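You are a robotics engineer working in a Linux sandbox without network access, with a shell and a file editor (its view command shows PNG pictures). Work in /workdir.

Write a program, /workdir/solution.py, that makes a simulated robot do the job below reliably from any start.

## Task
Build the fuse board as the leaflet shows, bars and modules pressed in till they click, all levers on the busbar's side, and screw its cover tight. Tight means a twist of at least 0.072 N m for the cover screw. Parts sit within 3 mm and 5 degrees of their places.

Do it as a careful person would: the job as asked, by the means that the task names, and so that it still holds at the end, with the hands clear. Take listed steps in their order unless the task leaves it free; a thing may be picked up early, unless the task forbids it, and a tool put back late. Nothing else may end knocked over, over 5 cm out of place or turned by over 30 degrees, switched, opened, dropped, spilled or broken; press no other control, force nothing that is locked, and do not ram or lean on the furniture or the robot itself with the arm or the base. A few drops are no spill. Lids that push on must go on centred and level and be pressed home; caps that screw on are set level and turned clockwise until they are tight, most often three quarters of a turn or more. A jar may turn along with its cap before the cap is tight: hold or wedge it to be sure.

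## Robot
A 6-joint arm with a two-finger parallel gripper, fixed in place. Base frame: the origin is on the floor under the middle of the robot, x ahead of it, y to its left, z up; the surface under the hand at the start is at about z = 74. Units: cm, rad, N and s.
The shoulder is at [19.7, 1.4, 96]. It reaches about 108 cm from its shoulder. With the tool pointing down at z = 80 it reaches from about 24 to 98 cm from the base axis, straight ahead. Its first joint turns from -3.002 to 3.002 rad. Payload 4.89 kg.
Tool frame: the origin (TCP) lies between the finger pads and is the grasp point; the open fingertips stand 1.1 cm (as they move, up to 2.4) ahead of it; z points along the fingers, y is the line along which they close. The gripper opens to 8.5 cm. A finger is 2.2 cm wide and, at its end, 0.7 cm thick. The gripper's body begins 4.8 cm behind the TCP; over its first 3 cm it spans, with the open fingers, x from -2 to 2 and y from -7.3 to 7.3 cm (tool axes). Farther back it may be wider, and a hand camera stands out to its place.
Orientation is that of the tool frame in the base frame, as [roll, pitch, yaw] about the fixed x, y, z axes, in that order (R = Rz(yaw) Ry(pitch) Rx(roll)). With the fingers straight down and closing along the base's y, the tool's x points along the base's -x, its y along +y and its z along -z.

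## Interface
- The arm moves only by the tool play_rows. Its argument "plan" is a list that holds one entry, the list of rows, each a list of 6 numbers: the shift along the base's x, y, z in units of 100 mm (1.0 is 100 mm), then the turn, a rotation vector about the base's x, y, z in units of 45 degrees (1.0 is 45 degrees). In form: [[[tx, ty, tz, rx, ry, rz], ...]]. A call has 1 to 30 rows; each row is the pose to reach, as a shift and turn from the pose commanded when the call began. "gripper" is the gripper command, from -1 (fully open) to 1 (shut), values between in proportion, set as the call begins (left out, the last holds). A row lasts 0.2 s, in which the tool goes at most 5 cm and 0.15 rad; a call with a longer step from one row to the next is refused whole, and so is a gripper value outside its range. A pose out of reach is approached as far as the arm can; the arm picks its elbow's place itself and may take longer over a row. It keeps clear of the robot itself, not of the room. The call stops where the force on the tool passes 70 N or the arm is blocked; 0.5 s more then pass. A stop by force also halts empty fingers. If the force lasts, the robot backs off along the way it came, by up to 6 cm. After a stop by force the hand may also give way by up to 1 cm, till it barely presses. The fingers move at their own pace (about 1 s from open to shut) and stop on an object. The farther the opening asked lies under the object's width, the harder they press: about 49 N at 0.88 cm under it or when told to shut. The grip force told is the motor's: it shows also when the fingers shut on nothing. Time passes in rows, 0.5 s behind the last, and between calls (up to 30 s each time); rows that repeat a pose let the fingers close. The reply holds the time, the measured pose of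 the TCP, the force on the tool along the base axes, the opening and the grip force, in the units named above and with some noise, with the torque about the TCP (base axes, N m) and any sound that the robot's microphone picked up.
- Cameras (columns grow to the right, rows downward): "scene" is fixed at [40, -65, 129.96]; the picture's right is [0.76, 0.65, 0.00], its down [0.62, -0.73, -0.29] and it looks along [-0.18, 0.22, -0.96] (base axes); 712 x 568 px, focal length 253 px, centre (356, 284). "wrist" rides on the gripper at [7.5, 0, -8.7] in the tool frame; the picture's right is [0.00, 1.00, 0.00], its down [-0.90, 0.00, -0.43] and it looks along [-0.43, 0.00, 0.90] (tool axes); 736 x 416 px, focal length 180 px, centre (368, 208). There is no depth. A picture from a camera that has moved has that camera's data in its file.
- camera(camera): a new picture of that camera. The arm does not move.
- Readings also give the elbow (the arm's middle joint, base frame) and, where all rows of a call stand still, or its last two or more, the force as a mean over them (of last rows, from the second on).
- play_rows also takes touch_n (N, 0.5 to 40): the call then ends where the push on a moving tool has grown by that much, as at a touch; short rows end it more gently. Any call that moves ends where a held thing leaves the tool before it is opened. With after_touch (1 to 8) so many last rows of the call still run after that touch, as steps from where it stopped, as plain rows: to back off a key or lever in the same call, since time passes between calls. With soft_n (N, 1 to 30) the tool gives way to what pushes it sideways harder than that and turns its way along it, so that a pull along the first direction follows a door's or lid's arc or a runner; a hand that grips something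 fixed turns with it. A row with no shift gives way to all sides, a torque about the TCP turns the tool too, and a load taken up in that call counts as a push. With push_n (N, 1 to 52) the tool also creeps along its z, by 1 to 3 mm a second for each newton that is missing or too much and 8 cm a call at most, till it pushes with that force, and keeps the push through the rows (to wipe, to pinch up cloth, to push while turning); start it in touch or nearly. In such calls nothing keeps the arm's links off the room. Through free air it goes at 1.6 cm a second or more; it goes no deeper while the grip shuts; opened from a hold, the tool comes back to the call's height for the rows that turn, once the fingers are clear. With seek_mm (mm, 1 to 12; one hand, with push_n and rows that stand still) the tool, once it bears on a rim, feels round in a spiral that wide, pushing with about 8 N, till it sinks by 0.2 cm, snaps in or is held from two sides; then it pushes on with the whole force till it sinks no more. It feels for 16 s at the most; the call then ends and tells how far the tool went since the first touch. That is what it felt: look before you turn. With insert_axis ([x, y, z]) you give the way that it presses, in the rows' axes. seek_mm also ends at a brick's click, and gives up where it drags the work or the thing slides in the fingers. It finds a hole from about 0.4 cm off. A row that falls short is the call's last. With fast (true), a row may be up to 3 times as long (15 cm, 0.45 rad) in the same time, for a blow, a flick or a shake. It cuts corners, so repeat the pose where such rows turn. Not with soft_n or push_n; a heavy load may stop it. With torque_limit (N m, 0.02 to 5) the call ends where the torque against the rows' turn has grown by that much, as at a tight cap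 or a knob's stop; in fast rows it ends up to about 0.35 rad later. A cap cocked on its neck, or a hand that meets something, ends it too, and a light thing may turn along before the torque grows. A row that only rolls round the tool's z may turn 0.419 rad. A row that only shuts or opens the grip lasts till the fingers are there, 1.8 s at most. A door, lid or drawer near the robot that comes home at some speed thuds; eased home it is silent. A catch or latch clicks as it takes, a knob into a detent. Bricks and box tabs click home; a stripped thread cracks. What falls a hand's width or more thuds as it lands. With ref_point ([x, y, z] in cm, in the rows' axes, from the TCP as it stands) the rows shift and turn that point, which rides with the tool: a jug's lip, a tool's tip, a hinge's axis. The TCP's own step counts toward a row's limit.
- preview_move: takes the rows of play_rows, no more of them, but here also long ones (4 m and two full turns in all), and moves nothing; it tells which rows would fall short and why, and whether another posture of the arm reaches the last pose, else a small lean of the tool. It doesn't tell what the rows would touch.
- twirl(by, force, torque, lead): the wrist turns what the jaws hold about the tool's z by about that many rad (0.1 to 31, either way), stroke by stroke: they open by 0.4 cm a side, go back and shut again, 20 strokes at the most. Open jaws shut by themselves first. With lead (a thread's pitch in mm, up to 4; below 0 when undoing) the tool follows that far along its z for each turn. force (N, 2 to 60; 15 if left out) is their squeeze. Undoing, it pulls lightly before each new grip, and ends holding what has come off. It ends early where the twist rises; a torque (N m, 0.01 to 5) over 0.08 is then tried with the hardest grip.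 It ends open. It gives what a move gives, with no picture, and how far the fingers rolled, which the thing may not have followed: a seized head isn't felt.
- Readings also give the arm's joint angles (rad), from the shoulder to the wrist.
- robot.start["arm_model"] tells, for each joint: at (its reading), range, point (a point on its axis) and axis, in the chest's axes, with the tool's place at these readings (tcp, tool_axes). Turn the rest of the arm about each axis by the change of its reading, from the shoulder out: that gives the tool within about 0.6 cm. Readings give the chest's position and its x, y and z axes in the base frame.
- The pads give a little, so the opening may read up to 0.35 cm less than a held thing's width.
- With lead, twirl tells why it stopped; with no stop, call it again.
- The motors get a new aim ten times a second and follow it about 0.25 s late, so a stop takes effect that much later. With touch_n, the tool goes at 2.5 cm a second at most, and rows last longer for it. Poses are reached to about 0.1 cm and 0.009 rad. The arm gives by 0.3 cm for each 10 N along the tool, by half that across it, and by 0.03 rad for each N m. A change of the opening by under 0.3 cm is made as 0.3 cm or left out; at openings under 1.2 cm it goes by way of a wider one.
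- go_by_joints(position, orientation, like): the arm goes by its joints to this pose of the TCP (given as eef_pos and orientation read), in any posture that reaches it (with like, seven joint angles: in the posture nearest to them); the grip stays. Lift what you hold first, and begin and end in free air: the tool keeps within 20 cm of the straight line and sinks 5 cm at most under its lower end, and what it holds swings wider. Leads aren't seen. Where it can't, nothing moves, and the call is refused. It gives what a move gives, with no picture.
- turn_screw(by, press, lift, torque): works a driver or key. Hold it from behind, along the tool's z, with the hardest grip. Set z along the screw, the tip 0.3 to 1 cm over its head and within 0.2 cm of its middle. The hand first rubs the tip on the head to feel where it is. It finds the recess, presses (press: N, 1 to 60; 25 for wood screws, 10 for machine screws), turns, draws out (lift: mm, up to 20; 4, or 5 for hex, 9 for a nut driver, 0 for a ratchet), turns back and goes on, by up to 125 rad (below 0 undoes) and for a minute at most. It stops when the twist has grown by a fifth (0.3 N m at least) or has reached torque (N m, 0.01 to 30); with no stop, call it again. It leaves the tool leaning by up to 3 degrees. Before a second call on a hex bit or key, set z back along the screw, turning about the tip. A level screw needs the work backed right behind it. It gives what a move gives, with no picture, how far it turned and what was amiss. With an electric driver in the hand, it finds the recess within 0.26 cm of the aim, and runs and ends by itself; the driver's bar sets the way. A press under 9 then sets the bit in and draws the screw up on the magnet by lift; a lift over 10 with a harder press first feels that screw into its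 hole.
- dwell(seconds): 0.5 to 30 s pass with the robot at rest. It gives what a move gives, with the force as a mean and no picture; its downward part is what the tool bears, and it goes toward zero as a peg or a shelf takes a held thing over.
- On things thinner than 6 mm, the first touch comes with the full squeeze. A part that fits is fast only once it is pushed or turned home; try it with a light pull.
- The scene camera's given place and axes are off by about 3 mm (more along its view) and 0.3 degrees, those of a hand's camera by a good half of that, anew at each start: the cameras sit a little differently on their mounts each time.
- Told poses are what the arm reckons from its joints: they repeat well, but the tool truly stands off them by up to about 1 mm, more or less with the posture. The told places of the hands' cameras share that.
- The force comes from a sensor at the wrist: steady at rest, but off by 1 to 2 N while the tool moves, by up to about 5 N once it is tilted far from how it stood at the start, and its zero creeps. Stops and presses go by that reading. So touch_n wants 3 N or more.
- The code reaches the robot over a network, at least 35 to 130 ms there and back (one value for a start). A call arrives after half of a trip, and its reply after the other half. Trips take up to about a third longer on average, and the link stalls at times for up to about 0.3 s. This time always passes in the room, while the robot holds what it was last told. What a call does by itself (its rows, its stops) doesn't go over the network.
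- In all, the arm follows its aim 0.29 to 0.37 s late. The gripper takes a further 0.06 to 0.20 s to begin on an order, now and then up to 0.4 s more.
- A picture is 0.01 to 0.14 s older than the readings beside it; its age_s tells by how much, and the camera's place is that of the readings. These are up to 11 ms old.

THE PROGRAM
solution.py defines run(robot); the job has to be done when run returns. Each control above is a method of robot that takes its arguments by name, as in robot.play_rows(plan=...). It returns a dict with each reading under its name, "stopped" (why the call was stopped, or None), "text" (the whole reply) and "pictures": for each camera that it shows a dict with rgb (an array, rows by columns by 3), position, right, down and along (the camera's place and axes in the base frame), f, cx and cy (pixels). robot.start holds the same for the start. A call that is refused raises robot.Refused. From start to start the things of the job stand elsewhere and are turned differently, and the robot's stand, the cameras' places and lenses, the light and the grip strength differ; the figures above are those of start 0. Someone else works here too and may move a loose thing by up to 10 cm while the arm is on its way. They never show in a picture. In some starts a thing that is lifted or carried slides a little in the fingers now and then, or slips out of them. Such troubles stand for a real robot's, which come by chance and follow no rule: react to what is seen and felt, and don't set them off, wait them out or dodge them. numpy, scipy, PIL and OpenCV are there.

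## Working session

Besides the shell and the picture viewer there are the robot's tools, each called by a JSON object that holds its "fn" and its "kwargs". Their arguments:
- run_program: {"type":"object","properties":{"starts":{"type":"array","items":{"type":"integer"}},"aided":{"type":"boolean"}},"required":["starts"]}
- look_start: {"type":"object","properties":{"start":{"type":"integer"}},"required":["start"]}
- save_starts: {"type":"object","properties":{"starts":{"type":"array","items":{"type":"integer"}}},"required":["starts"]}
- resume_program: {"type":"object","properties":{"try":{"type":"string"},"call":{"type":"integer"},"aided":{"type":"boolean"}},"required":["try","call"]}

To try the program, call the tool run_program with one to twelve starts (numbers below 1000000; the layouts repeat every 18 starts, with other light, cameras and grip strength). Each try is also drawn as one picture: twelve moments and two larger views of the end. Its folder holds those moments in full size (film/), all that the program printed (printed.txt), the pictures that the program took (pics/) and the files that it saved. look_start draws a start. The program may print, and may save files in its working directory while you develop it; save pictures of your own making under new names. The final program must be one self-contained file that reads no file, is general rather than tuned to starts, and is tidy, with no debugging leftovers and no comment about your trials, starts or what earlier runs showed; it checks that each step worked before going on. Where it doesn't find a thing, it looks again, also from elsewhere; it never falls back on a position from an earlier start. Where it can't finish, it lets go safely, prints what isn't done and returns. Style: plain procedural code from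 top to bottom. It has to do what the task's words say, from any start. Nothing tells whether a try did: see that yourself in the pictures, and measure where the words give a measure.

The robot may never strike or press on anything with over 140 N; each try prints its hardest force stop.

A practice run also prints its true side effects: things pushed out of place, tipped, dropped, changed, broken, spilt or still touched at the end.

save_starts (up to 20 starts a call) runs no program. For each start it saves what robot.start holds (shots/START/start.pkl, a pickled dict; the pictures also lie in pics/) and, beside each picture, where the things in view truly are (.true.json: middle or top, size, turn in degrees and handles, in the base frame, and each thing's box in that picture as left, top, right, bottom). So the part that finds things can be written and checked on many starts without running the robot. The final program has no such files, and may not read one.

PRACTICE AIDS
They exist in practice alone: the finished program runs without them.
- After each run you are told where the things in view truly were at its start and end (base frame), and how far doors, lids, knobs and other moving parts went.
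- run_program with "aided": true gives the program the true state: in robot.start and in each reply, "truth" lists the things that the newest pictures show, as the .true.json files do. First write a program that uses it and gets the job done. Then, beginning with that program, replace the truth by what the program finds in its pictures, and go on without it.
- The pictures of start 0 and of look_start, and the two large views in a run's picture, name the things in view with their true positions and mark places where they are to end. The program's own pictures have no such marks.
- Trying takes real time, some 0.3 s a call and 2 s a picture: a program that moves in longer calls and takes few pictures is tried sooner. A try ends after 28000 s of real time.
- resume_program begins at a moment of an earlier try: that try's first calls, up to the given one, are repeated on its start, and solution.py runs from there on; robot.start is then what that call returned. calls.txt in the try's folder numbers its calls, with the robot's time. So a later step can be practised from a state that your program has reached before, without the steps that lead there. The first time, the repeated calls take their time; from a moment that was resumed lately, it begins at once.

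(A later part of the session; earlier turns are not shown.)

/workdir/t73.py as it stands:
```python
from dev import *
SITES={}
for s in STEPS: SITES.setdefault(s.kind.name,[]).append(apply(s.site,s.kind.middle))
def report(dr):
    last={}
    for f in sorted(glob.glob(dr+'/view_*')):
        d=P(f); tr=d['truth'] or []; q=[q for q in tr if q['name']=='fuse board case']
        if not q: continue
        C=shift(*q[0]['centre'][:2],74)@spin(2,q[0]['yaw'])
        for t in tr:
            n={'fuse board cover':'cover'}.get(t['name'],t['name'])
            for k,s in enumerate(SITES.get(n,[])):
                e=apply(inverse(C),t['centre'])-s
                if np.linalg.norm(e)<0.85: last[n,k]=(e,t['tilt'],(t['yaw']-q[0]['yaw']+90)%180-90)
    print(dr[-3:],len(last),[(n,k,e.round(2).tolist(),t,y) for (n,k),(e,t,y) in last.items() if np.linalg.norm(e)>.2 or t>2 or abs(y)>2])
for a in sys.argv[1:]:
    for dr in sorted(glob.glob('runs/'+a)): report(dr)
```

{"fn": "run_program", "kwargs": {"starts": [137,138,139,141,142,144,145,146,148,149], "aided": true}}

```text
start 137: the program ran to its end; ended at 4535 s after 1868 calls; force stops 0; side effects: fb driver on the floor; picture: runs/050_start137/film.png
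truly, at the start (base frame, cm): fuse board case middle [63.4, -35.5, 77.7], turned -135.0 degrees; cable entry middle [44.9, -30.2, 75.7], turned 119.0 degrees; cable entry middle [94.0, 8.0, 75.7], turned -126.0 degrees; fuse board cover middle [93.4, -17.3, 75.3], turned -143.0 degrees; earth bar middle [40.4, -38.5, 74.6], turned 127.0 degrees; neutral bar middle [33.9, -82.2, 74.6], turned 63.0 degrees; busbar middle [48.4, -49.5, 74.6], turned -63.0 degrees; main switch middle [23.6, -55.5, 75.8], turned -49.0 degrees; earth leakage switch middle [66.8, -57.2, 75.8], turned 117.0 degrees; orange lever breaker middle [34.1, -63.8, 77.9], turned -139.0 degrees; orange lever breaker middle [48.2, -61.2, 77.9], turned -107.0 degrees; blue lever breaker middle [37.6, -50.8, 77.9], turned -118.0 degrees; blue lever breaker middle [41.7, -73.9, 77.9], turned -136.0 degrees; green lever breaker middle [45.1, -68.8, 77.9], turned -157.0 degrees; green lever breaker middle [37.0, -57.9, 77.9], turned -137.0 degrees; blanking module middle [59.8, -15.9, 74.9], turned -124.0 degrees
truly, at the end (base frame, cm): fuse board case middle [63.4, -35.5, 77.7], turned -135.0 degrees; fuse board cover middle [63.4, -35.5, 81.9], turned -135.0 degrees; main switch middle [57.7, -41.2, 80.4], turned -135.0 degrees; earth leakage switch middle [60.2, -38.7, 80.4], turned -135.0 degrees; orange lever breaker middle [62.2, -36.8, 80.4], turned -135.0 degrees; orange lever breaker middle [63.4, -35.5, 80.4], turned -135.0 degrees; blue lever breaker middle [64.7, -34.2, 80.4], turned -135.0 degrees; blue lever breaker middle [66.0, -32.9, 80.4], turned -135.0 degrees; green lever breaker middle [68.5, -30.4, 80.4], turned -135.0 degrees; green lever breaker middle [67.3, -31.7,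 80.4], turned -135.0 degrees; blanking module middle [69.8, -29.1, 80.0], turned 45.0 degrees; cover screw middle [71.7, -27.2, 81.5], turned -176.0 degrees; fuse board leaflet middle [86.5, -61.2, 87.3], turned -134.0 degrees
Trouble: the earth bar slipped out of the fingers.
Trouble: the earth bar slipped out of the fingers.
Trouble: the main switch did not come down on the bench.
Trouble: the blue lever breaker slipped out of the fingers.
Trouble: the screwdriver slipped out of the fingers.
Trouble: the screwdriver was not found.
Trouble: the screwdriver was not found.
gave up (debug)
Not done: tightening the screws, putting the screwdriver back.

start 138: the program ran to its end; ended at 3889 s after 1501 calls; force stops 0; side effects: none; picture: runs/050_start138/film.png
truly, at the start (base frame, cm): fuse board case middle [65.4, -51.3, 77.7], turned 50.0 degrees; cable entry middle [35.5, -46.2, 75.7], turned -178.0 degrees; cable entry middle [64.9, -17.6, 75.7], turned 93.0 degrees; fuse board cover middle [89.6, -27.0, 75.3], turned 134.0 degrees; earth bar middle [22.2, -65.5, 74.6], turned -109.0 degrees; neutral bar middle [44.6, -92.0, 74.6], turned 159.0 degrees; busbar middle [49.5, -42.3, 74.6], turned -143.0 degrees; main switch middle [20.4, -79.7, 75.8], turned 45.0 degrees; earth leakage switch middle [29.3, -55.3, 75.8], turned -172.0 degrees; orange lever breaker middle [29.0, -73.4, 77.9], turned -126.0 degrees; orange lever breaker middle [55.5, -70.9, 77.9], turned -129.0 degrees; blue lever breaker middle [44.0, -70.1, 77.9], turned -147.0 degrees; blue lever breaker middle [50.9, -81.5, 77.9], turned -166.0 degrees; green lever breaker middle [39.6, -80.6, 77.9], turned -138.0 degrees; green lever breaker middle [31.5,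 -70.3, 77.9], turned -135.0 degrees; blanking module middle [59.3, -26.5, 74.9], turned 139.0 degrees
truly, at the end (base frame, cm): fuse board case middle [65.4, -51.3, 77.7], turned 50.0 degrees; cable entry middle [61.7, -40.4, 79.7], turned 50.0 degrees; cable entry middle [54.0, -49.5, 79.7], turned 50.0 degrees; fuse board cover middle [65.5, -51.4, 81.9], turned 50.0 degrees; main switch middle [70.6, -45.1, 80.4], turned 50.0 degrees; earth leakage switch middle [68.3, -47.9, 80.4], turned 50.0 degrees; orange lever breaker middle [66.5, -49.9, 80.4], turned 50.0 degrees; orange lever breaker middle [65.4, -51.3, 80.4], turned 50.0 degrees; blue lever breaker middle [64.2, -52.7, 80.4], turned 50.0 degrees; blue lever breaker middle [63.1, -54.1, 80.4], turned 50.0 degrees; green lever breaker middle [60.7, -56.8, 80.4], turned 50.0 degrees; green lever breaker middle [61.9, -55.4, 80.4], turned 50.0 degrees; blanking module middle [59.6, -58.2, 80.0], turned -130.0 degrees; cover screw middle [72.9, -42.3, 81.3], turned -50.0 degrees; yellow screwdriver middle [75.1, -17.7, 75.5], turned -134.0 degrees; screw holder middle [74.2, -9.9, 74.6], turned -135.0 degrees
Trouble: the neutral bar slipped out of the fingers.
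Trouble: the fingers missed the screw.
Trouble: the fingers missed the screw.
Trouble: the screw slipped out of the fingers.
The fuse board is built, its cover is screwed tight, and the screwdriver is back in its place.

start 139: the program ran to its end; ended at 7119 s after 2785 calls; force stops 1, the hardest at 70 N; side effects: none; picture: runs/050_start139/film.png
truly, at the start (base frame, cm): fuse board case middle [73.0, -11.0, 77.7], turned -42.0 degrees; cable entry middle [44.5, -16.7, 75.7], turned -26.0 degrees; cable entry middle [48.5, -10.6, 75.7], turned 22.0 degrees; fuse board cover middle [108.6, 9.0, 75.3], turned -140.0 degrees; earth bar middle [63.3, -28.1, 74.6], turned -11.0 degrees; neutral bar middle [32.1, -46.4, 74.6], turned -105.0 degrees; busbar middle [37.8, -13.7, 74.6], turned 43.0 degrees; main switch middle [53.7, -21.9, 75.8], turned 60.0 degrees; earth leakage switch middle [67.2, -56.8, 75.8], turned -113.0 degrees; orange lever breaker middle [31.7, -29.1, 77.9], turned -136.0 degrees; orange lever breaker middle [56.0, -35.3, 77.9], turned -157.0 degrees; blue lever breaker middle [41.2, -23.0, 77.9], turned -153.0 degrees; blue lever breaker middle [48.9, -45.5, 77.9], turned -136.0 degrees; green lever breaker middle [54.1, -41.2, 77.9], turned -129.0 degrees; green lever breaker middle [42.2, -34.8, 77.9], turned -144.0 degrees; blanking module middle [74.4, 14.1, 74.9], turned 50.0 degrees
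truly, at the end (base frame, cm): fuse board case middle [73.0, -10.9, 77.7], turned -42.0 degrees; cable entry middle [75.1, 0.5, 79.7], turned -42.0 degrees; fuse board cover middle [72.9, -10.8, 81.9], turned -42.0 degrees; main switch middle [79.0, -16.3, 80.4], turned -42.0 degrees; earth leakage switch middle [76.3, -13.9, 80.4], turned -42.0 degrees; orange lever breaker middle [74.3, -12.1, 80.4], turned -42.0 degrees; orange lever breaker middle [73.0, -10.9, 80.4], turned -42.0 degrees; blue lever breaker middle [71.6, -9.7, 80.4], turned -41.0 degrees; blue lever breaker middle [70.3, -8.5, 80.4], turned -41.0 degrees; green lever breaker middle [67.6, -6.1, 80.4], turned -42.0 degrees; green lever breaker middle [69.0, -7.3, 80.4], turned -42.0 degrees; blanking module middle [66.3, -4.9, 80.0], turned -42.0 degrees; screw holder middle [84.9, 29.0, 74.6], turned -135.0 degrees; yellow screwdriver middle [94.0, 23.9, 75.3], turned -146.0 degrees
truly, parts that move: plates 75 drawer slides from 0 (shut) to 117 (open) mm: -0 at the start, -0 to -0 on the way, -0 at the end; plugs drawer slides from 0 (shut) to 117 (open) mm: 0 at the start, 0 to 0 on the way, 0 at the end; washer 35 drawer slides from 0 (shut) to 117 (open) mm: 0 at the start, 0 to 0 on the way, 0 at the end
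Trouble: the earth bar slipped out of the fingers.
Trouble: the cable entry did not go into its place.
Trouble: the fingers did not get down beside the main switch.
Trouble: the orange lever breaker slipped out of the fingers.
Trouble: the screwdriver slipped out of the fingers.
Trouble: the fingers missed the screwdriver.
Trouble: the fingers missed the screwdriver.
Trouble: the fingers missed the screwdriver.
Trouble: the fingers missed the screwdriver.
Trouble: the fingers missed the screwdriver.
Trouble: the fingers missed the screwdriver.
Trouble: the fingers missed the screwdriver.
Trouble: the fingers missed the screwdriver.
The fuse board is built, its cover is screwed tight, and the screwdriver is back in its place.

start 141: the program ran to its end; ended at 3264 s after 1271 calls; force stops 0; side effects: none; picture: runs/050_start141/film.png
truly, at the start (base frame, cm): fuse board case middle [58.9, -32.7, 77.7], turned -133.0 degrees; cable entry middle [66.1, -0.4, 75.7], turned 133.0 degrees; cable entry middle [61.8, -2.8, 75.7], turned 10.0 degrees; fuse board cover middle [84.4, -18.0, 75.3], turned -43.0 degrees; earth bar middle [17.8, -58.3, 74.6], turned 47.0 degrees; neutral bar middle [19.6, -71.7, 74.6], turned -46.0 degrees; busbar middle [30.5, -39.5, 74.6], turned 51.0 degrees; main switch middle [42.3, -46.6, 75.8], turned -43.0 degrees; earth leakage switch middle [54.0, -70.6, 75.8], turned -149.0 degrees; orange lever breaker middle [28.7, -61.7, 77.9], turned -164.0 degrees; orange lever breaker middle [43.4, -58.7, 77.9], turned -147.0 degrees; blue lever breaker middle [36.1, -51.6, 77.9], turned -135.0 degrees; blue lever breaker middle [39.7, -75.4, 77.9], turned -116.0 degrees; green lever breaker middle [38.9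, -61.9, 77.9], turned -120.0 degrees; green lever breaker middle [24.7, -52.1, 77.9], turned -171.0 degrees; blanking module middle [58.1, -8.7, 74.9], turned -95.0 degrees
truly, at the end (base frame, cm): fuse board case middle [58.9, -32.8, 77.7], turned -133.0 degrees; cable entry middle [70.3, -35.1, 79.7], turned -133.0 degrees; fuse board cover middle [58.8, -32.8, 81.9], turned -133.0 degrees; main switch middle [53.4, -38.7, 80.4], turned -133.0 degrees; earth leakage switch middle [55.9, -36.1, 80.4], turned -133.0 degrees; orange lever breaker middle [57.7, -34.1, 80.4], turned -133.0 degrees; orange lever breaker middle [58.9, -32.8, 80.4], turned -133.0 degrees; blue lever breaker middle [60.1, -31.4, 80.4], turned -133.0 degrees; blue lever breaker middle [61.4, -30.1, 80.4], turned -132.0 degrees; green lever breaker middle [63.8, -27.5, 80.4], turned -133.0 degrees; green lever breaker middle [62.6, -28.8, 80.4], turned -133.0 degrees; blanking module middle [65.0, -26.2, 80.0], turned -133.0 degrees; yellow screwdriver middle [77.0, -1.2, 75.5], turned -136.0 degrees; screw holder middle [74.2, 4.2, 74.6], turned -135.0 degrees
The fuse board is built, its cover is screwed tight, and the screwdriver is back in its place.

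start 142: the program ran to its end; ended at 3062 s after 1472 calls; force stops 0; side effects: fb entry1 on the floor; picture: runs/050_start142/film.png
truly, at the start (base frame, cm): fuse board case middle [53.5, -42.9, 77.7], turned 37.0 degrees; cable entry middle [29.2, -35.3, 75.7], turned 2.0 degrees; cable entry middle [61.7, -6.9, 75.7], turned -47.0 degrees; fuse board cover middle [81.0, -21.5, 75.3], turned -129.0 degrees; earth bar middle [14.4, -54.1, 74.6], turned 21.0 degrees; neutral bar middle [25.6, -48.8, 74.6], turned -24.0 degrees; busbar middle [37.2, -35.1, 74.6], turned 48.0 degrees; main switch middle [17.2, -77.6, 75.8], turned 81.0 degrees; earth leakage switch middle [45.0, -80.8, 75.8], turned -61.0 degrees; orange lever breaker middle [11.6, -63.1, 77.9], turned -123.0 degrees; orange lever breaker middle [36.4, -58.2, 77.9], turned -154.0 degrees; blue lever breaker middle [29.8, -62.0, 77.9], turned -140.0 degrees; blue lever breaker middle [31.9, -81.1, 77.9], turned -159.0 degrees; green lever breaker middle [41.7, -69.0, 77.9], turned -149.0 degrees; green lever breaker middle [26.8, -68.7, 77.9], turned -113.0 degrees; blanking module middle [56.7, -10.2, 74.9], turned -9.0 degrees
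truly, at the end (base frame, cm): fuse board case middle [53.6, -42.9, 77.7], turned 37.0 degrees; cable entry middle [52.4, -31.3, 79.7], turned 37.0 degrees; fuse board cover middle [81.0, -21.5, 75.3], turned -129.0 degrees; earth bar middle [45.1, -41.0, 78.5], turned 37.0 degrees; neutral bar middle [54.1, -34.2, 78.5], turned 37.0 degrees; busbar middle [56.0, -49.1, 78.5], turned 37.0 degrees; main switch middle [17.2, -77.6, 75.8], turned 81.0 degrees; earth leakage switch middle [45.0, -80.8, 75.8], turned -61.0 degrees; orange lever breaker middle [11.6, -63.1, 77.9], turned -123.0 degrees; orange lever breaker middle [36.4, -58.2, 77.9], turned -154.0 degrees; blue lever breaker middle [29.8, -62.0, 77.9], turned -140.0 degrees; blue lever breaker middle [31.9, -81.1, 77.9], turned -159.0 degrees; green lever breaker middle [41.7, -69.0, 77.9], turned -149.0 degrees; green lever breaker middle [26.8, -68.7, 77.9], turned -113.0 degrees; blanking module middle [56.7, -10.2, 74.9], turned -9.0 degrees; fuse board leaflet middle [76.1, -63.1, 87.3], turned -131.0 degrees
Trouble: the busbar did not go into its place.
Trouble: the neutral bar is no longer where it was seen.
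Trouble: the cable entry slipped out of the fingers.
Trouble: the cable entry was not found.
Trouble: there is no way to take the cable entry.
Trouble: the cable entry was not found.
gave up (debug)
Not done: fitting the cable entry, fitting the main switch, fitting the earth leakage switch, fitting the orange lever breaker, fitting the blue lever breaker, fitting the green lever breaker, fitting the blanking module, fitting the cover, fitting the screw, tightening the screws, putting the screwdriver back.

start 144: the program ran to its end; ended at 3387 s after 1479 calls; force stops 1, the hardest at 70 N; side effects: none; picture: runs/050_start144/film.png
truly, at the start (base frame, cm): fuse board case middle [63.1, -48.6, 77.7], turned 126.0 degrees; cable entry middle [54.0, -28.2, 75.7], turned -23.0 degrees; cable entry middle [68.0, -10.4, 75.7], turned 38.0 degrees; fuse board cover middle [85.8, -29.3, 75.3], turned -132.0 degrees; earth bar middle [20.3, -69.7, 74.6], turned 73.0 degrees; neutral bar middle [14.8, -64.8, 74.6], turned 39.0 degrees; busbar middle [45.0, -35.2, 75.3], turned -138.0 degrees; main switch middle [32.8, -51.8, 75.8], turned 105.0 degrees; earth leakage switch middle [32.7, -86.7, 75.8], turned -102.0 degrees; orange lever breaker middle [30.7, -67.8, 77.9], turned -133.0 degrees; orange lever breaker middle [43.0, -59.6, 77.9], turned -122.0 degrees; blue lever breaker middle [52.2, -62.1, 77.9], turned -132.0 degrees; blue lever breaker middle [44.4, -71.5, 77.9], turned -148.0 degrees; green lever breaker middle [48.7, -84.2, 77.9], turned -166.0 degrees; green lever breaker middle [37.9, -63.2, 77.9], turned -145.0 degrees; blanking module middle [65.5, -23.0, 74.9], turned 29.0 degrees
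truly, at the end (base frame, cm): fuse board case middle [62.9, -48.7, 77.7], turned 127.0 degrees; cable entry middle [51.5, -49.8, 79.7], turned -53.0 degrees; cable entry middle [58.6, -59.5, 79.7], turned -53.0 degrees; fuse board cover middle [63.0, -48.6, 81.9], turned 127.0 degrees; main switch middle [58.0, -42.3, 80.4], turned 127.0 degrees; earth leakage switch middle [60.2, -45.1, 80.4], turned 127.0 degrees; orange lever breaker middle [62.9, -48.7, 80.4], turned 127.0 degrees; orange lever breaker middle [61.8, -47.3, 80.4], turned 127.0 degrees; blue lever breaker middle [64.0, -50.2, 80.4], turned 127.0 degrees; blue lever breaker middle [65.0, -51.6, 80.4], turned 127.0 degrees; green lever breaker middle [67.2, -54.5, 80.4], turned 127.0 degrees; green lever breaker middle [66.1, -53.0, 80.4], turned 127.0 degrees; blanking module middle [68.3, -55.9, 80.0], turned 127.0 degrees; yellow screwdriver middle [82.1, -11.2, 75.5], turned -134.0 degrees; screw holder middle [77.8, -6.4, 74.6], turned -135.0 degrees
Trouble: the neutral bar did not go into its place.
Trouble: the earth bar slipped out of the fingers.
Trouble: the screwdriver did not meet the cover.
The fuse board is built, its cover is screwed tight, and the screwdriver is back in its place.

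start 145: the program ran to its end; ended at 3137 s after 1256 calls; force stops 0; side effects: none; picture: runs/050_start145/film.png
truly, at the start (base frame, cm): fuse board case middle [58.8, -36.4, 77.7], turned 145.0 degrees; cable entry middle [35.0, -38.7, 75.7], turned -136.0 degrees; cable entry middle [55.2, -12.2, 75.7], turned -150.0 degrees; fuse board cover middle [87.3, -13.1, 75.3], turned -135.0 degrees; earth bar middle [31.3, -51.2, 74.6], turned -152.0 degrees; neutral bar middle [39.8, -80.7, 74.6], turned -142.0 degrees; busbar middle [35.7, -26.0, 74.6], turned -124.0 degrees; main switch middle [38.8, -45.6, 77.9], turned -145.0 degrees; earth leakage switch middle [53.7, -72.1, 75.8], turned 77.0 degrees; orange lever breaker middle [29.3, -62.2, 77.9], turned -119.0 degrees; orange lever breaker middle [48.0, -54.1, 77.9], turned -135.0 degrees; blue lever breaker middle [40.4, -57.2, 77.9], turned -134.0 degrees; blue lever breaker middle [26.7, -68.4, 77.9], turned -147.0 degrees; green lever breaker middle [40.2, -63.5, 77.9], turned -121.0 degrees; green lever breaker middle [28.6, -41.7, 77.9], turned -132.0 degrees; blanking module middle [64.8, -10.6, 74.9], turned -136.0 degrees
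truly, at the end (base frame, cm): fuse board case middle [58.4, -37.3, 77.7], turned 141.0 degrees; cable entry middle [47.5, -41.2, 79.7], turned -39.0 degrees; cable entry middle [56.8, -48.7, 79.7], turned 141.0 degrees; fuse board cover middle [58.3, -37.3, 81.9], turned 141.0 degrees; main switch middle [52.1, -32.2, 80.4], turned 141.0 degrees; earth leakage switch middle [54.9, -34.5, 80.4], turned 141.0 degrees; orange lever breaker middle [57.0, -36.2, 80.4], turned 141.0 degrees; orange lever breaker middle [58.4, -37.3, 80.4], turned 141.0 degrees; blue lever breaker middle [59.8, -38.4, 80.4], turned 141.0 degrees; blue lever breaker middle [61.2, -39.5, 80.4], turned 141.0 degrees; green lever breaker middle [64.0, -41.8, 80.4], turned 141.0 degrees; green lever breaker middle [62.6, -40.7, 80.4], turned 141.0 degrees; blanking module middle [65.4, -42.9, 80.0], turned 141.0 degrees; yellow screwdriver middle [77.8, -1.2, 75.5], turned -136.0 degrees; screw holder middle [74.2, 4.2, 74.6], turned -135.0 degrees
Trouble: the screw does not stand in its hole.
The fuse board is built, its cover is screwed tight, and the screwdriver is back in its place.

start 146: the program ran to its end; ended at 3272 s after 1302 calls; force stops 0; side effects: none; picture: runs/050_start146/film.png
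truly, at the start (base frame, cm): fuse board case middle [63.9, -38.5, 77.7], turned -133.0 degrees; cable entry middle [34.4, -46.6, 75.7], turned 12.0 degrees; cable entry middle [51.2, -20.2, 75.7], turned 1.0 degrees; fuse board cover middle [96.1, -17.0, 75.3], turned 54.0 degrees; earth bar middle [17.2, -58.2, 74.6], turned 129.0 degrees; neutral bar middle [30.1, -58.3, 74.6], turned -112.0 degrees; busbar middle [51.2, -27.1, 75.3], turned -130.0 degrees; main switch middle [46.1, -52.7, 75.8], turned 174.0 degrees; earth leakage switch middle [56.2, -74.1, 75.8], turned 39.0 degrees; orange lever breaker middle [25.5, -63.8, 77.9], turned -139.0 degrees; orange lever breaker middle [54.6, -60.5, 77.9], turned -102.0 degrees; blue lever breaker middle [38.3, -54.4, 77.9], turned -137.0 degrees; blue lever breaker middle [37.8, -75.2, 77.9], turned -103.0 degrees; green lever breaker middle [44.1, -65.6, 77.9], turned -137.0 degrees; green lever breaker middle [40.1, -68.3, 77.9], turned -131.0 degrees; blanking module middle [63.8, -16.1, 74.9], turned -166.0 degrees
truly, at the end (base frame, cm): fuse board case middle [64.0, -38.5, 77.7], turned -133.0 degrees; fuse board cover middle [64.0, -38.7, 81.9], turned -133.0 degrees; main switch middle [58.4, -44.4, 80.4], turned -133.0 degrees; earth leakage switch middle [60.9, -41.8, 80.4], turned -133.0 degrees; orange lever breaker middle [62.8, -39.8, 80.4], turned -133.0 degrees; orange lever breaker middle [64.0, -38.5, 80.4], turned -133.0 degrees; blue lever breaker middle [65.2, -37.2, 80.4], turned -133.0 degrees; blue lever breaker middle [66.5, -35.9, 80.4], turned -133.0 degrees; green lever breaker middle [67.7, -34.6, 80.4], turned -133.0 degrees; green lever breaker middle [68.9, -33.3, 80.4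], turned -133.0 degrees; blanking module middle [70.2, -32.0, 80.0], turned 47.0 degrees; cover screw middle [72.0, -30.0, 81.3], turned 77.0 degrees; yellow screwdriver middle [82.2, -4.9, 75.5], turned -140.0 degrees; screw holder middle [77.8, 0.7, 74.6], turned -135.0 degrees
Trouble: the fingers missed the neutral bar.
The fuse board is built, its cover is screwed tight, and the screwdriver is back in its place.

start 148: the program ran to its end; ended at 4011 s after 1590 calls; force stops 0; side effects: none; picture: runs/050_start148/film.png
truly, at the start (base frame, cm): fuse board case middle [65.4, -38.3, 77.7], turned -134.0 degrees; cable entry middle [45.1, -35.2, 75.7], turned -117.0 degrees; cable entry middle [52.3, -23.3, 75.7], turned 178.0 degrees; fuse board cover middle [91.9, -19.6, 75.3], turned -138.0 degrees; earth bar middle [19.9, -64.3, 74.6], turned 5.0 degrees; neutral bar middle [55.7, -77.4, 74.6], turned -55.0 degrees; busbar middle [33.8, -48.7, 74.6], turned -159.0 degrees; main switch middle [52.5, -53.6, 77.9], turned 52.0 degrees; earth leakage switch middle [58.4, -67.5, 75.8], turned -57.0 degrees; orange lever breaker middle [29.8, -67.5, 77.9], turned -132.0 degrees; orange lever breaker middle [48.0, -58.6, 77.9], turned -134.0 degrees; blue lever breaker middle [41.2, -58.2, 77.9], turned -132.0 degrees; blue lever breaker middle [36.8, -76.9, 77.9], turned -101.0 degrees; green lever breaker middle [45.3, -67.8, 77.9], turned -140.0 degrees; green lever breaker middle [34.3, -63.4, 77.9], turned -131.0 degrees; blanking module middle [58.2, -17.7, 74.9], turned -130.0 degrees
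truly, at the end (base frame, cm): fuse board case middle [65.4, -38.4, 77.7], turned -134.0 degrees; fuse board cover middle [65.5, -38.5, 81.9], turned -134.0 degrees; main switch middle [59.8, -44.2, 80.4], turned -133.0 degrees; earth leakage switch middle [62.3, -41.6, 80.4], turned -133.0 degrees; orange lever breaker middle [64.2, -39.7, 80.4], turned -133.0 degrees; orange lever breaker middle [65.4, -38.4, 80.4], turned -134.0 degrees; blue lever breaker middle [66.7, -37.1, 80.4], turned -133.0 degrees; blue lever breaker middle [67.9, -35.8, 80.4], turned -134.0 degrees; green lever breaker middle [70.4, -33.2, 80.4], turned -134.0 degrees; green lever breaker middle [69.2, -34.5, 80.4], turned -133.0 degrees; blanking module middle [71.7, -31.9, 80.0], turned 46.0 degrees; cover screw middle [73.6, -29.9, 81.3], turned 71.0 degrees; yellow screwdriver middle [84.0, -6.0, 75.6], turned -132.0 degrees; screw holder middle [77.8, 0.7, 74.6], turned -135.0 degrees
Trouble: the fingers did not get down beside the earth bar.
Trouble: the fingers did not get down beside the earth bar.
Trouble: the cable entry slipped out of the fingers.
Trouble: the cable entry slipped out of the fingers.
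Trouble: the blanking module slipped out of the fingers.
Trouble: the blanking module slipped out of the fingers.
Trouble: the screwdriver did not meet the cover.
The fuse board is built, its cover is screwed tight, and the screwdriver is back in its place.

start 149: the program ran to its end; ended at 4802 s after 1781 calls; force stops 0; side effects: none; picture: runs/050_start149/film.png
truly, at the start (base frame, cm): fuse board case middle [49.4, -51.2, 77.7], turned -135.0 degrees; cable entry middle [29.1, -62.4, 75.7], turned 167.0 degrees; cable entry middle [78.5, -8.6, 75.7], turned 147.0 degrees; fuse board cover middle [84.2, -29.0, 75.3], turned 36.0 degrees; earth bar middle [36.4, -81.3, 74.6], turned -38.0 degrees; neutral bar middle [24.4, -56.7, 74.6], turned 86.0 degrees; busbar middle [38.0, -40.8, 74.6], turned -144.0 degrees; main switch middle [8.5, -79.9, 75.8], turned 14.0 degrees; earth leakage switch middle [17.6, -91.2, 75.8], turned 177.0 degrees; orange lever breaker middle [18.3, -78.4, 77.9], turned -124.0 degrees; orange lever breaker middle [42.9, -73.1, 77.9], turned -163.0 degrees; blue lever breaker middle [26.2, -67.7, 77.9], turned -135.0 degrees; blue lever breaker middle [30.8, -96.2, 77.9], turned -111.0 degrees; green lever breaker middle [34.9, -90.9, 77.9], turned -111.0 degrees; green lever breaker middle [14.9, -65.6, 77.9], turned -124.0 degrees; blanking module middle [54.1, -25.5, 74.9], turned 33.0 degrees
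truly, at the end (base frame, cm): fuse board case middle [49.4, -51.2, 77.7], turned -135.0 degrees; fuse board cover middle [49.4, -51.2, 81.9], turned -135.0 degrees; main switch middle [43.6, -56.9, 80.4], turned -135.0 degrees; earth leakage switch middle [46.2, -54.4, 80.4], turned -135.0 degrees; orange lever breaker middle [48.1, -52.5, 80.4], turned -135.0 degrees; orange lever breaker middle [49.4, -51.2, 80.4], turned -135.0 degrees; blue lever breaker middle [50.7, -49.9, 80.4], turned -135.0 degrees; blue lever breaker middle [51.9, -48.7, 80.4], turned -135.0 degrees; green lever breaker middle [54.5, -46.1, 80.4], turned -135.0 degrees; green lever breaker middle [53.2, -47.4, 80.4], turned -135.0 degrees; blanking module middle [55.8, -44.8, 80.0], turned 45.0 degrees; cover screw middle [57.7, -42.9, 81.3], turned 134.0 degrees; yellow screwdriver middle [71.1, -19.0, 75.5], turned -132.0 degrees; screw holder middle [63.6, -13.4, 74.6], turned -135.0 degrees
Trouble: the fingers missed the earth bar.
Trouble: the blue lever breaker did not come down on the bench.
Trouble: the green lever breaker slipped out of the fingers.
Trouble: the cover slipped out of the fingers.
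Trouble: a screw did not get tight.
The fuse board is built, its cover is screwed tight, and the screwdriver is back in its place.
```

```bash
cd /workdir; python t73.py '050_*' | cut -c1-200; grep -n "left the\|slipped" runs/050_*/log.txt | grep "left the" | sed 's/  */ /g; s/; the comm.*//' | cut -c1-170
```

```text
137 15 []
138 15 []
139 15 []
141 15 []
142 4 []
144 15 []
145 15 []
146 15 [('cover', 0, [0.15, 0.14, 0.0], 0, 0.0)]
148 15 []
149 15 []
runs/050_start137/log.txt:108: 270 . [ 23.95 -68.53 87.77] F [2.27 0.62 2.03] w 7.65 stopped in row 12: the held thing left the tool
runs/050_start137/log.txt:126: 300 . [ 27.9 -71.33 83.5 ] F [ 0.9 -1.7 3.7] w 7.65 stopped in row 12: the held thing left the tool
runs/050_start137/log.txt:303: 748 . [ 53.33 -43.66 93.15] F [ 0.1 -1.2 0.1] w 4.06 stopped in row 9: the held thing left the tool
runs/050_start138/log.txt:77: 185 . [ 50.92 -39.64 85.8 ] F [-0.2 0.5 0. ] w 7.64 stopped in row 6: the held thing left the tool
runs/050_start138/log.txt:437:1150 . [ 44.21 -60.24 89.01] F [-0.3 -0.7 -0.2] w 0.32 stopped in row 21: the held thing left the tool
runs/050_start139/log.txt:100: 231 . [ 51.17 -61.88 83.08] F [ 2. -0.3 1.2] w 7.63 stopped in row 12: the held thing left the tool
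runs/050_start139/log.txt:499:1344 . [ 68.27 -16.05 98.89] F [ 0. 1.3 -0.5] w 2.48 stopped in row 14: the held thing left the tool
runs/050_start139/log.txt:512:1370 . [ 73.35 -34.02 77.77] F [0. 1.3 1.61] w 0.0 stopped in row 3: the held thing left the tool
runs/050_start142/log.txt:231: 557 . [77.31 9.59 88.68] F [ 1. 1.7 -1.8] w 4.2 stopped in row 30: the held thing left the tool
runs/050_start144/log.txt:127: 323 . [ 20.97 -72.57 85.65] F [ 0.6 -5.2 6.9] w 7.63 stopped in row 6: the held thing left the tool
runs/050_start146/log.txt:55: 137 . [88.32 14.87 76.28] F [-1.58 3.64 9.09] w 3.84 stopped in row 2: the held thing left the tool
runs/050_start148/log.txt:179: 397 . [ 65.45 -41.74 91.34] F [ 1. -0.7 0.2] w 0.96 stopped in row 21: the held thing left the tool
runs/050_start148/log.txt:194: 436 . [ 38.04 -46.51 88.06] F [ 3. -2.2 -0.7] w 4.2 stopped in row 30: the held thing left the tool
runs/050_start148/log.txt:382: 949 . [ 57.4 -26.2 89.3] F [ 1.2 0.8 -0.8] w 4.05 stopped in row 11: the held thing left the tool
runs/050_start148/log.txt:407: 996 . [ 58.4 -20.87 84.91] F [ 1.6 -0.9 -1.1] w 1.35 stopped in row 5: the held thing left the tool
runs/050_start149/log.txt:141: 324 . [75.81 1.61 76.24] F [-0.68 -0.3 10.16] w 4.99 stopped in row 3: the held thing left the tool
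runs/050_start149/log.txt:383: 958 . [ 35.5 -89.56 83.33] F [-2.4 0.6 0.2] w 4.0 stopped in row 5: the held thing left the tool
runs/050_start149/log.txt:450:1115 . [ 83.93 -29.02 89.03] F [-0.6 0.2 -0.4] w 5.73 stopped in row 5: the held thing left the tool
```

View /workdir/runs/050_start137/film.png

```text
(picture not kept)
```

```bash
cd /workdir && ./lg 050_start137 1420 1700 170 | grep -v album | head -60; echo; ./lg 050_start142 535 600 190 | head -30
```

```text
1442 confirm screwdriver False view 245 [ 58.67 -30.81 81.94] yaw 45.7 up [ 0.06 -0.25 0.97] 
1444 confirm screwdriver False view 246 [ 58.67 -30.81 81.94] yaw 45.7 up [ 0.06 -0.25 0.97] 
1446 confirm screwdriver False view 247 [ 58.67 -30.81 81.94] yaw 45.7 up [ 0.06 -0.25 0.97] 
1511 confirm screwdriver False view 280 [ 58.67 -30.81 81.94] yaw 45.7 up [ 0.06 -0.25 0.97] 
1513 confirm screwdriver False view 281 [ 58.67 -30.81 81.94] yaw 45.7 up [ 0.06 -0.25 0.97] 
1516 confirm screwdriver False view 282 [ 58.67 -30.81 81.94] yaw 45.7 up [ 0.06 -0.25 0.97] 
1516 seek_everywhere screwdriver False
1521 any 5 screwdriver bench 2 score 0.06 [-40. 6.6 1.3] tilt 83 
1525 any 6 screwdriver bench 2 score 0.04 [-39.4 8. 5.1] tilt 59 
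1533 any 7 screwdriver bench 4 score 0.04 [-17.6 1.9 2.3] tilt 76 
1541 any 8 screwdriver bench 4 score 0.03 [-14.1 -1. 3.5] tilt 73 
1550 any 9 screwdriver case 4 score 0.00 [ 4. -26.4 9.4] tilt 148 
1550 find_again screwdriver False astray True [ 0.7 -9.3 17.9] tilt 15
1550 recover done
1561 any 10 screwdriver case 4 score 0.00 [ 6.2 -24.2 10.6] tilt 8 
1573 any 11 screwdriver bench 4 score 0.04 [-17.3 1.7 3.1] tilt 72 
1581 any 12 screwdriver bench 4 score 0.02 [-18. 2.1 2.9] tilt 73 
1609 confirm screwdriver False view 327 [ 63.46 -35.55 84. ] yaw -134.8 up [0. 0. 1.] 
1611 confirm screwdriver False view 328 [ 63.46 -35.55 84. ] yaw -134.8 up [0. 0. 1.] 
1613 confirm screwdriver False view 329 [ 63.46 -35.55 84. ] yaw -134.8 up [0. 0. 1.] 
1680 confirm screwdriver False view 362 [ 63.46 -35.55 84. ] yaw -134.8 up [0. 0. 1.] 
1680 seek_everywhere screwdriver False
1684 any 13 screwdriver bench 2 score 0.02 [-38.7 16. 1.3] tilt 87 
1692 any 14 screwdriver bench 4 score 0.03 [-17.2 1.3 2. ] tilt 78 
1700 any 15 screwdriver bench 4 score 0.00 [-17.4 2. 2. ] tilt 78 

 536 grip [0.44, 0.68] view 89 changed [ 0.39 -0.19 -0.06] 18.2 err [-0.2 -0.39 0.04] tyaw -45.0 tilt 0
 539 touch 0.65 over aim; z 3.07 F [ 0.9 0.4 -0.4]
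 546 confirm cable entry True view 90 [79.42 10.6 74.69] yaw -46.6 up [0. 1. 0.] err [-0.02 0.03 -0.01] tyaw -45.0 tilt 90
 546 plan cable entry last False w 4.6 back [0. 0.71 0.71] open 6.2/6.2 to [78.99 10. 74. ] yaw 105.0 up [0. 0. 1.] q [-0.2 0.9 1.9 3.5 1.3 -0.3]
 549 refit cable entry True 0.42 view 91 moved [-0.12 0.1 ] 1.8 err [-0.1 0.09 -0.01] tyaw -45.0 tilt 90
 556 pick cable entry w 4.6 grip 23.6
 557 . [77.31 9.59 88.68] F [ 1. 1.7 -1.8] w 4.2 stopped in row 30: the held thing left the tool; the commanded pose is now the measured one ['heard: thud, thud']
 557 put TROUBLE the cable entry slipped out of the fingers
 557 install TROUBLE the cable entry slipped out of the fingers
 558 . [77.31 9.58 88.69] F [ 0.96 1.62 -1.51] w 4.2 None ['heard: thud, thud']
 568 confirm cable entry False view 94 [79.01 10.11 86.11] yaw 102.9 up [0.05 0.01 1. ] err [26.64 41.33 8.11] tyaw 37.0 tilt 0
 570 confirm cable entry False view 95 [79.01 10.11 86.11] yaw 102.9 up [0.05 0.01 1. ] err [26.64 41.33 8.11] tyaw 37.0 tilt 0
 572 confirm cable entry False view 96 [79.01 10.11 86.11] yaw 102.9 up [0.05 0.01 1. ] err [26.64 41.33 8.11] tyaw 37.0 tilt 0
 574 confirm cable entry False view 97 [79.01 10.11 86.11] yaw 102.9 up [0.05 0.01 1. ] err [26.64 41.33 8.11] tyaw 37.0 tilt 0
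 582 any 1 cable entry bench 4 score -0.03 [32.2 24.2 3.6] tilt 81 err [12.69 27.06 -2.06] tyaw 37.0 tilt 0
 591 album 4 True [0.52, 0.52] view 105 moved [-0.01 0.01] 0.0 err [0.06 0.05 0. ] tyaw 37.0 tilt 0
 591 any 2 cable entry case 4 score 0.01 [30.2 4.1 5.1] tilt 68 err [23. 9.75 -0.59] tyaw 37.0 tilt 0
```

```bash
cd /workdir && ./lg 050_start139 1300 2400 150 | grep -v "album\| touch \|seek_every" | head -120
```

```text
1300 grip [0.46, 0.53] view 207 changed [0. 0. 0.] 0.0 
1310 confirm screwdriver True view 208 [ 63.41 -21.12 74.54] yaw -104.3 up [-1. 0. 0.05] 
1310 plan screwdriver last True w 3.26 back [-0.52 0. 0.86] open 4.9/4.9 to [ 68.31 -16.02 84.7 ] yaw -41.5 up [0. 0. 1.] q [-0.4 0.2 1.9 2.6 1.7 0.3]
1313 refit screwdriver True 0.48 view 209 moved [ 0.08 -0.02] 0.1 
1321 pick screwdriver w 2.9 grip 22.0
1338 find_tip tip [ 6.51 0.43 16.43] lean 23.5 len 16.34 w 2.87 view 210
1344 . [ 68.27 -16.05 98.89] F [ 0. 1.3 -0.5] w 2.48 stopped in row 14: the held thing left the tool; the commanded pose is now the measured one []
1344 swivel TROUBLE the screwdriver slipped out of the fingers
1344 drive TROUBLE the screwdriver slipped out of the fingers
1344 tighten TROUBLE the screwdriver slipped out of the fingers
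1358 any 1 screwdriver case 4 score 0.21 [ 15.8 -15.4 1.5] tilt 82 
1360 confirm screwdriver False view 215 [ 63.36 -11.68 82.48] yaw -42.0 up [-0.4 -0. 0.92] 
1360 find_again screwdriver True astray True [ 15.8 -15.4 1.5] tilt 82
1360 recover done
1370 . [ 73.35 -34.02 77.77] F [0. 1.3 1.61] w 0.0 stopped in row 3: the held thing left the tool; the commanded pose is now the measured one []
1371 pinch TROUBLE the fingers missed the screwdriver
1371 rescue TROUBLE the fingers missed the screwdriver
1371 tighten TROUBLE the fingers missed the screwdriver
1382 any 2 screwdriver case 4 score 0.21 [ 16. -15.2 1.5] tilt 83 
1384 confirm screwdriver False view 221 [ 66.81 -39.69 74.05] yaw 41.2 up [-0.99 0. 0.14] 
1384 find_again screwdriver True astray True [ 16. -15.2 1.5] tilt 83
1384 recover done
1398 pinch TROUBLE the fingers missed the screwdriver
1398 rescue TROUBLE the fingers missed the screwdriver
1398 tighten TROUBLE the fingers missed the screwdriver
1408 any 3 screwdriver case 4 score 0.22 [ 15.9 -15. 1.6] tilt 82 
1408 any 4 screwdriver case 4 score 0.08 [ 14.3 -15. 4.3] tilt 76 
1416 any 5 screwdriver bench 4 score 0.12 [ 16.2 -14.7 4.5] tilt 65 
1428 any 6 screwdriver bench 4 score 0.30 [ 16. -15.4 1.5] tilt 82 
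1430 confirm screwdriver False view 237 [ 67.1 -39.83 74.15] yaw 42.3 up [-0.99 0. 0.13] 
1430 any 7 screwdriver bench 4 score 0.08 [ 16.6 -15. 4.4] tilt 64 
1438 any 8 screwdriver bench 4 score 0.15 [ 15.6 -14.8 3.9] tilt 66 
1438 any 9 screwdriver bench 4 score 0.04 [ 16.5 -15.7 6.5] tilt 53 
1447 any 10 screwdriver bench 4 score 0.03 [ 16.9 -14.8 6.9] tilt 54 
1540 any 11 screwdriver bench 2 score 0.31 [ 16. -15.2 1.6] tilt 84 err [-0.27 0.08 0.54] tyaw -137.0 tilt 126
1540 any 12 screwdriver bench 2 score 0.11 [ 15.7 -15.3 4.7] tilt 62 err [-0.58 0.17 3.64] tyaw -137.0 tilt 126
1548 any 13 screwdriver bench 4 score 0.11 [ 16.2 -15.3 4.6] tilt 63 err [-0.2 -0.1 3.51] tyaw -137.0 tilt 126
1556 any 14 screwdriver bench 4 score 0.33 [ 16. -15.3 1.6] tilt 81 err [-0.3 0.03 0.5 ] tyaw -137.0 tilt 126
1556 any 15 screwdriver bench 4 score 0.11 [ 16.4 -14.4 4.8] tilt 65 err [0.5 0.43 3.68] tyaw -137.0 tilt 126
1564 any 16 screwdriver bench 4 score 0.12 [ 16.1 -14.9 4.6] tilt 63 err [0.03 0.21 3.47] tyaw -137.0 tilt 126
1572 any 17 screwdriver bench 4 score 0.00 [ 15.2 -15. 2.6] tilt 83 
1581 any 18 screwdriver case 4 score 0.23 [ 16. -15. 1.7] tilt 83 err [-0.1 0.22 0.58] tyaw -137.0 tilt 126
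1581 any 19 screwdriver case 4 score 0.06 [ 13.3 -14.6 3.5] tilt 76 err [-1.9 2.27 2.4 ] tyaw -137.0 tilt 126
1589 any 20 screwdriver bench 4 score 0.03 [ 16.1 -15. 4.3] tilt 70 err [-0.04 0.18 3.17] tyaw -137.0 tilt 126
1589 any 21 screwdriver case 4 score 0.02 [ 12.6 -14.7 7.9] tilt 124 err [-2.46 2.72 6.76] tyaw -137.0 tilt 126
1589 find_again screwdriver False astray True [ 16. -15.2 1.5] tilt 83
1589 recover done
1600 any 22 screwdriver case 4 score 0.19 [ 15.9 -15.2 1.7] tilt 80 err [-0.37 0.13 0.6 ] tyaw -137.0 tilt 126
1608 any 23 screwdriver bench 4 score 0.35 [ 15.9 -15.2 1.6] tilt 86 err [-0.37 0.18 0.51] tyaw -137.0 tilt 126
1608 find_again screwdriver True astray True [ 15.9 -15.2 1.6] tilt 86
1619 pinch TROUBLE the fingers missed the screwdriver
1619 rescue TROUBLE the fingers missed the screwdriver
1619 tighten TROUBLE the fingers missed the screwdriver
1629 any 24 screwdriver case 4 score 0.23 [ 15.8 -15.1 1.6] tilt 83 err [-0.26 0.17 0.54] tyaw -138.0 tilt 117
1629 find_again screwdriver True astray True [ 15.8 -15.1 1.6] tilt 83
1629 recover done
1641 pinch TROUBLE the fingers missed the screwdriver
1641 rescue TROUBLE the fingers missed the screwdriver
1641 tighten TROUBLE the fingers missed the screwdriver
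1652 any 25 screwdriver case 4 score 0.21 [ 15.8 -15. 1.5] tilt 84 err [-0.2 0.26 0.36] tyaw -138.0 tilt 115
1654 confirm screwdriver False view 335 [ 66.75 -39.31 74.4 ] yaw 39.9 up [-0.99 0. 0.12] err [-0.26 0.17 0.54] tyaw -138.0 tilt 115
1654 any 26 screwdriver case 4 score 0.08 [ 14.2 -13.8 4.2] tilt 77 err [-0.57 2.21 3.1 ] tyaw -138.0 tilt 115
1662 any 27 screwdriver bench 4 score 0.10 [ 15.8 -16.4 4.3] tilt 81 err [-1.1 -0.75 3.22] tyaw -138.0 tilt 115
1674 any 28 screwdriver bench 4 score 0.31 [ 15.8 -15.1 1.5] tilt 83 err [-0.27 0.12 0.41] tyaw -138.0 tilt 115
1676 confirm screwdriver False view 346 [ 66.75 -39.31 74.4 ] yaw 39.9 up [-0.99 0. 0.12] err [-0.26 0.17 0.54] tyaw -138.0 tilt 115
1676 any 29 screwdriver bench 4 score 0.06 [ 16. -15.5 4.2] tilt 69 err [-0.42 -0.26 3.06] tyaw -138.0 tilt 115
1684 any 30 screwdriver bench 4 score 0.11 [ 16.2 -15. 4.3] tilt 65 err [ 0.09 -0. 3.16] tyaw -138.0 tilt 115
1711 confirm screwdriver False view 364 [ 66.75 -39.31 74.4 ] yaw 39.9 up [-0.99 0. 0.12] err [-0.26 0.17 0.54] tyaw -138.0 tilt 115
1780 any 31 screwdriver bench 2 score 0.33 [ 15.8 -15.2 1.5] tilt 83 err [-0.3 0.14 0.45] tyaw -138.0 tilt 115
1782 confirm screwdriver False view 399 [ 66.75 -39.31 74.4 ] yaw 39.9 up [-0.99 0. 0.12] err [-0.26 0.17 0.54] tyaw -138.0 tilt 115
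1782 any 32 screwdriver bench 2 score 0.12 [ 16.3 -15.7 4.5] tilt 68 err [-0.29 -0.56 3.41] tyaw -138.0 tilt 115
1790 any 33 screwdriver bench 4 score 0.08 [ 16.2 -14.9 4.1] tilt 66 err [0.23 0.06 3.04] tyaw -138.0 tilt 115
1796 any 34 screwdriver bench 2 score 0.00 [ 15.7 -14.7 10.8] tilt 83 
1801 any 35 screwdriver bench 2 score 0.21 [ 15.8 -15.5 1.3] tilt 83 err [-0.56 -0.1 0.22] tyaw -138.0 tilt 115
1803 confirm screwdriver False view 408 [ 66.75 -39.31 74.4 ] yaw 39.9 up [-0.99 0. 0.12] err [-0.26 0.17 0.54] tyaw -138.0 tilt 115
1803 any 36 screwdriver bench 2 score 0.04 [ 15.8 -13.2 4.2] tilt 75 err [1. 1.67 3.07] tyaw -138.0 tilt 115
1811 any 37 screwdriver bench 4 score 0.10 [ 15.9 -15.9 4.3] tilt 66 err [-0.73 -0.44 3.16] tyaw -138.0 tilt 115
1820 any 38 screwdriver case 4 score 0.21 [ 15.8 -15.1 1.6] tilt 82 err [-0.28 0.22 0.52] tyaw -138.0 tilt 115
1820 any 39 screwdriver case 4 score 0.07 [ 13.7 -14.6 4.6] tilt 83 err [-1.46 1.99 3.48] tyaw -138.0 tilt 115
1828 any 40 screwdriver bench 4 score 0.13 [ 15.8 -14.9 4.3] tilt 66 err [-0.07 0.33 3.16] tyaw -138.0 tilt 115
1828 any 41 screwdriver case 4 score 0.06 [ 13.3 -12.6 3.7] tilt 78 err [-0.46 3.75 2.57] tyaw -138.0 tilt 115
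1836 any 42 screwdriver bench 4 score 0.04 [ 19.6 -13.7 1.7] tilt 87 err [ 3.54 -1.29 0.57] tyaw -138.0 tilt 115
1836 any 43 screwdriver case 4 score 0.04 [21. -7.4 3. ] tilt 96 err [8.76 2.46 1.89] tyaw -138.0 tilt 115
1840 any 44 screwdriver bench 2 score 0.01 [25.4 -8.7 3. ] tilt 76 err [11.16 -1.36 1.88] tyaw -138.0 tilt 115
1840 find_again screwdriver False astray True [ 15.8 -15.1 1.6] tilt 83
1840 recover done
1851 any 45 screwdriver case 4 score 0.21 [ 15.7 -15.1 1.6] tilt 81 err [-0.36 0.24 0.51] tyaw -138.0 tilt 115
1851 find_again screwdriver True astray True [ 15.7 -15.1 1.6] tilt 81
1860 pinch TROUBLE the fingers missed the screwdriver
1860 rescue TROUBLE the fingers missed the screwdriver
1860 tighten TROUBLE the fingers missed the screwdriver
1870 any 46 screwdriver case 4 score 0.19 [ 16. -14.9 1.7] tilt 82 err [-0.12 0.2 0.57] tyaw -138.0 tilt 115
1878 any 47 screwdriver bench 4 score 0.29 [ 15.9 -14.9 1.4] tilt 85 err [-0.2 0.26 0.34] tyaw -138.0 tilt 115
1880 confirm screwdriver False view 440 [ 66.73 -39.26 74.05] yaw 40.2 up [-0.99 0. 0.15] err [-0.46 0.24 0.51] tyaw -138.0 tilt 115
1880 find_again screwdriver True astray True [ 15.9 -14.9 1.4] tilt 85
1880 recover done
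1889 nudge screwdriver cost 2.6 by [-0.7 -0.7]
1889 rescue screwdriver done astray True
1898 any 48 screwdriver case 4 score 0.19 [ 15.9 -15.1 1.5] tilt 83 err [-0.28 0.17 0.45] tyaw -138.0 tilt 115
1906 any 49 screwdriver bench 4 score 0.28 [ 15.9 -15.1 1.5] tilt 83 err [-0.3 0.1 0.38] tyaw -138.0 tilt 115
1908 confirm screwdriver False view 450 [ 65.94 -39.36 74.62] yaw 40.3 up [-1. 0. 0.09] err [-1.2 0.2 0.49] tyaw -138.0 tilt 115
1908 find_again screwdriver True astray True [ 15.9 -15.1 1.5] tilt 83
1917 pinch TROUBLE the fingers missed the screwdriver
1917 rescue TROUBLE the fingers missed the screwdriver
1917 tighten TROUBLE the fingers missed the screwdriver
1927 any 50 screwdriver case 4 score 0.20 [ 16. -14.9 1.7] tilt 82 err [-0.13 0.19 0.55] tyaw -137.0 tilt 115
1935 any 51 screwdriver bench 4 score 0.29 [ 15.9 -14.9 1.7] tilt 84 err [-0.16 0.2 0.56] tyaw -137.0 tilt 115
1935 any 52 screwdriver case 4 score 0.06 [ 14. -13.7 3.9] tilt 78 err [-0.79 2.41 2.78] tyaw -137.0 tilt 115
1943 any 53 screwdriver bench 4 score 0.13 [ 16. -14.7 4.5] tilt 69 err [0.03 0.33 3.4 ] tyaw -137.0 tilt 115
1955 any 54 screwdriver bench 4 score 0.31 [ 15.9 -15.3 1.5] tilt 82 err [-0.44 -0.05 0.35] tyaw -137.0 tilt 115
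1957 confirm screwdriver False view 469 [ 66.78 -39.35 74.22] yaw 39.6 up [-0.99 0. 0.12] err [-0.3 0.1 0.38] tyaw -137.0 tilt 115
1957 any 55 screwdriver bench 4 score 0.05 [ 16.4 -15.2 4.4] tilt 65 err [ 0.05 -0.3 3.28] tyaw -137.0 tilt 115
1965 any 56 screwdriver bench 4 score 0.08 [ 15.4 -15. 4.5] tilt 66 err [-0.59 0.45 3.36] tyaw -137.0 tilt 115
1992 confirm screwdriver False view 487 [ 66.78 -39.35 74.22] yaw 39.6 up [-0.99 0. 0.12] err [-0.3 0.1 0.38] tyaw -137.0 tilt 115
2062 any 57 screwdriver bench 2 score 0.31 [ 15.9 -14.8 1.6] tilt 87 err [-0.13 0.3 0.52] tyaw -137.0 tilt 115
2062 any 58 screwdriver bench 2 score 0.10 [ 31.8 -23.1 8. ] tilt 40 err [ 6.33 -16.38 6.94] tyaw -137.0 tilt 115
2066 any 59 screwdriver bench 2 score 0.11 [ 33.9 -21.6 7.7] tilt 40 err [ 8.94 -16.67 6.62] tyaw -137.0 tilt 115
2074 any 60 screwdriver bench 4 score 0.28 [ 16.3 -14.9 1.4] tilt 87 err [0.11 0.03 0.26] tyaw -137.0 tilt 115
2076 confirm screwdriver False view 528 [ 66.78 -39.35 74.22] yaw 39.6 up [-0.99 0. 0.12] err [-0.3 0.1 0.38] tyaw -137.0 tilt 115
2076 any 61 screwdriver bench 4 score 0.12 [ 16.1 -15.5 3.4] tilt 72 err [-0.45 -0.31 2.25] tyaw -137.0 tilt 115
```

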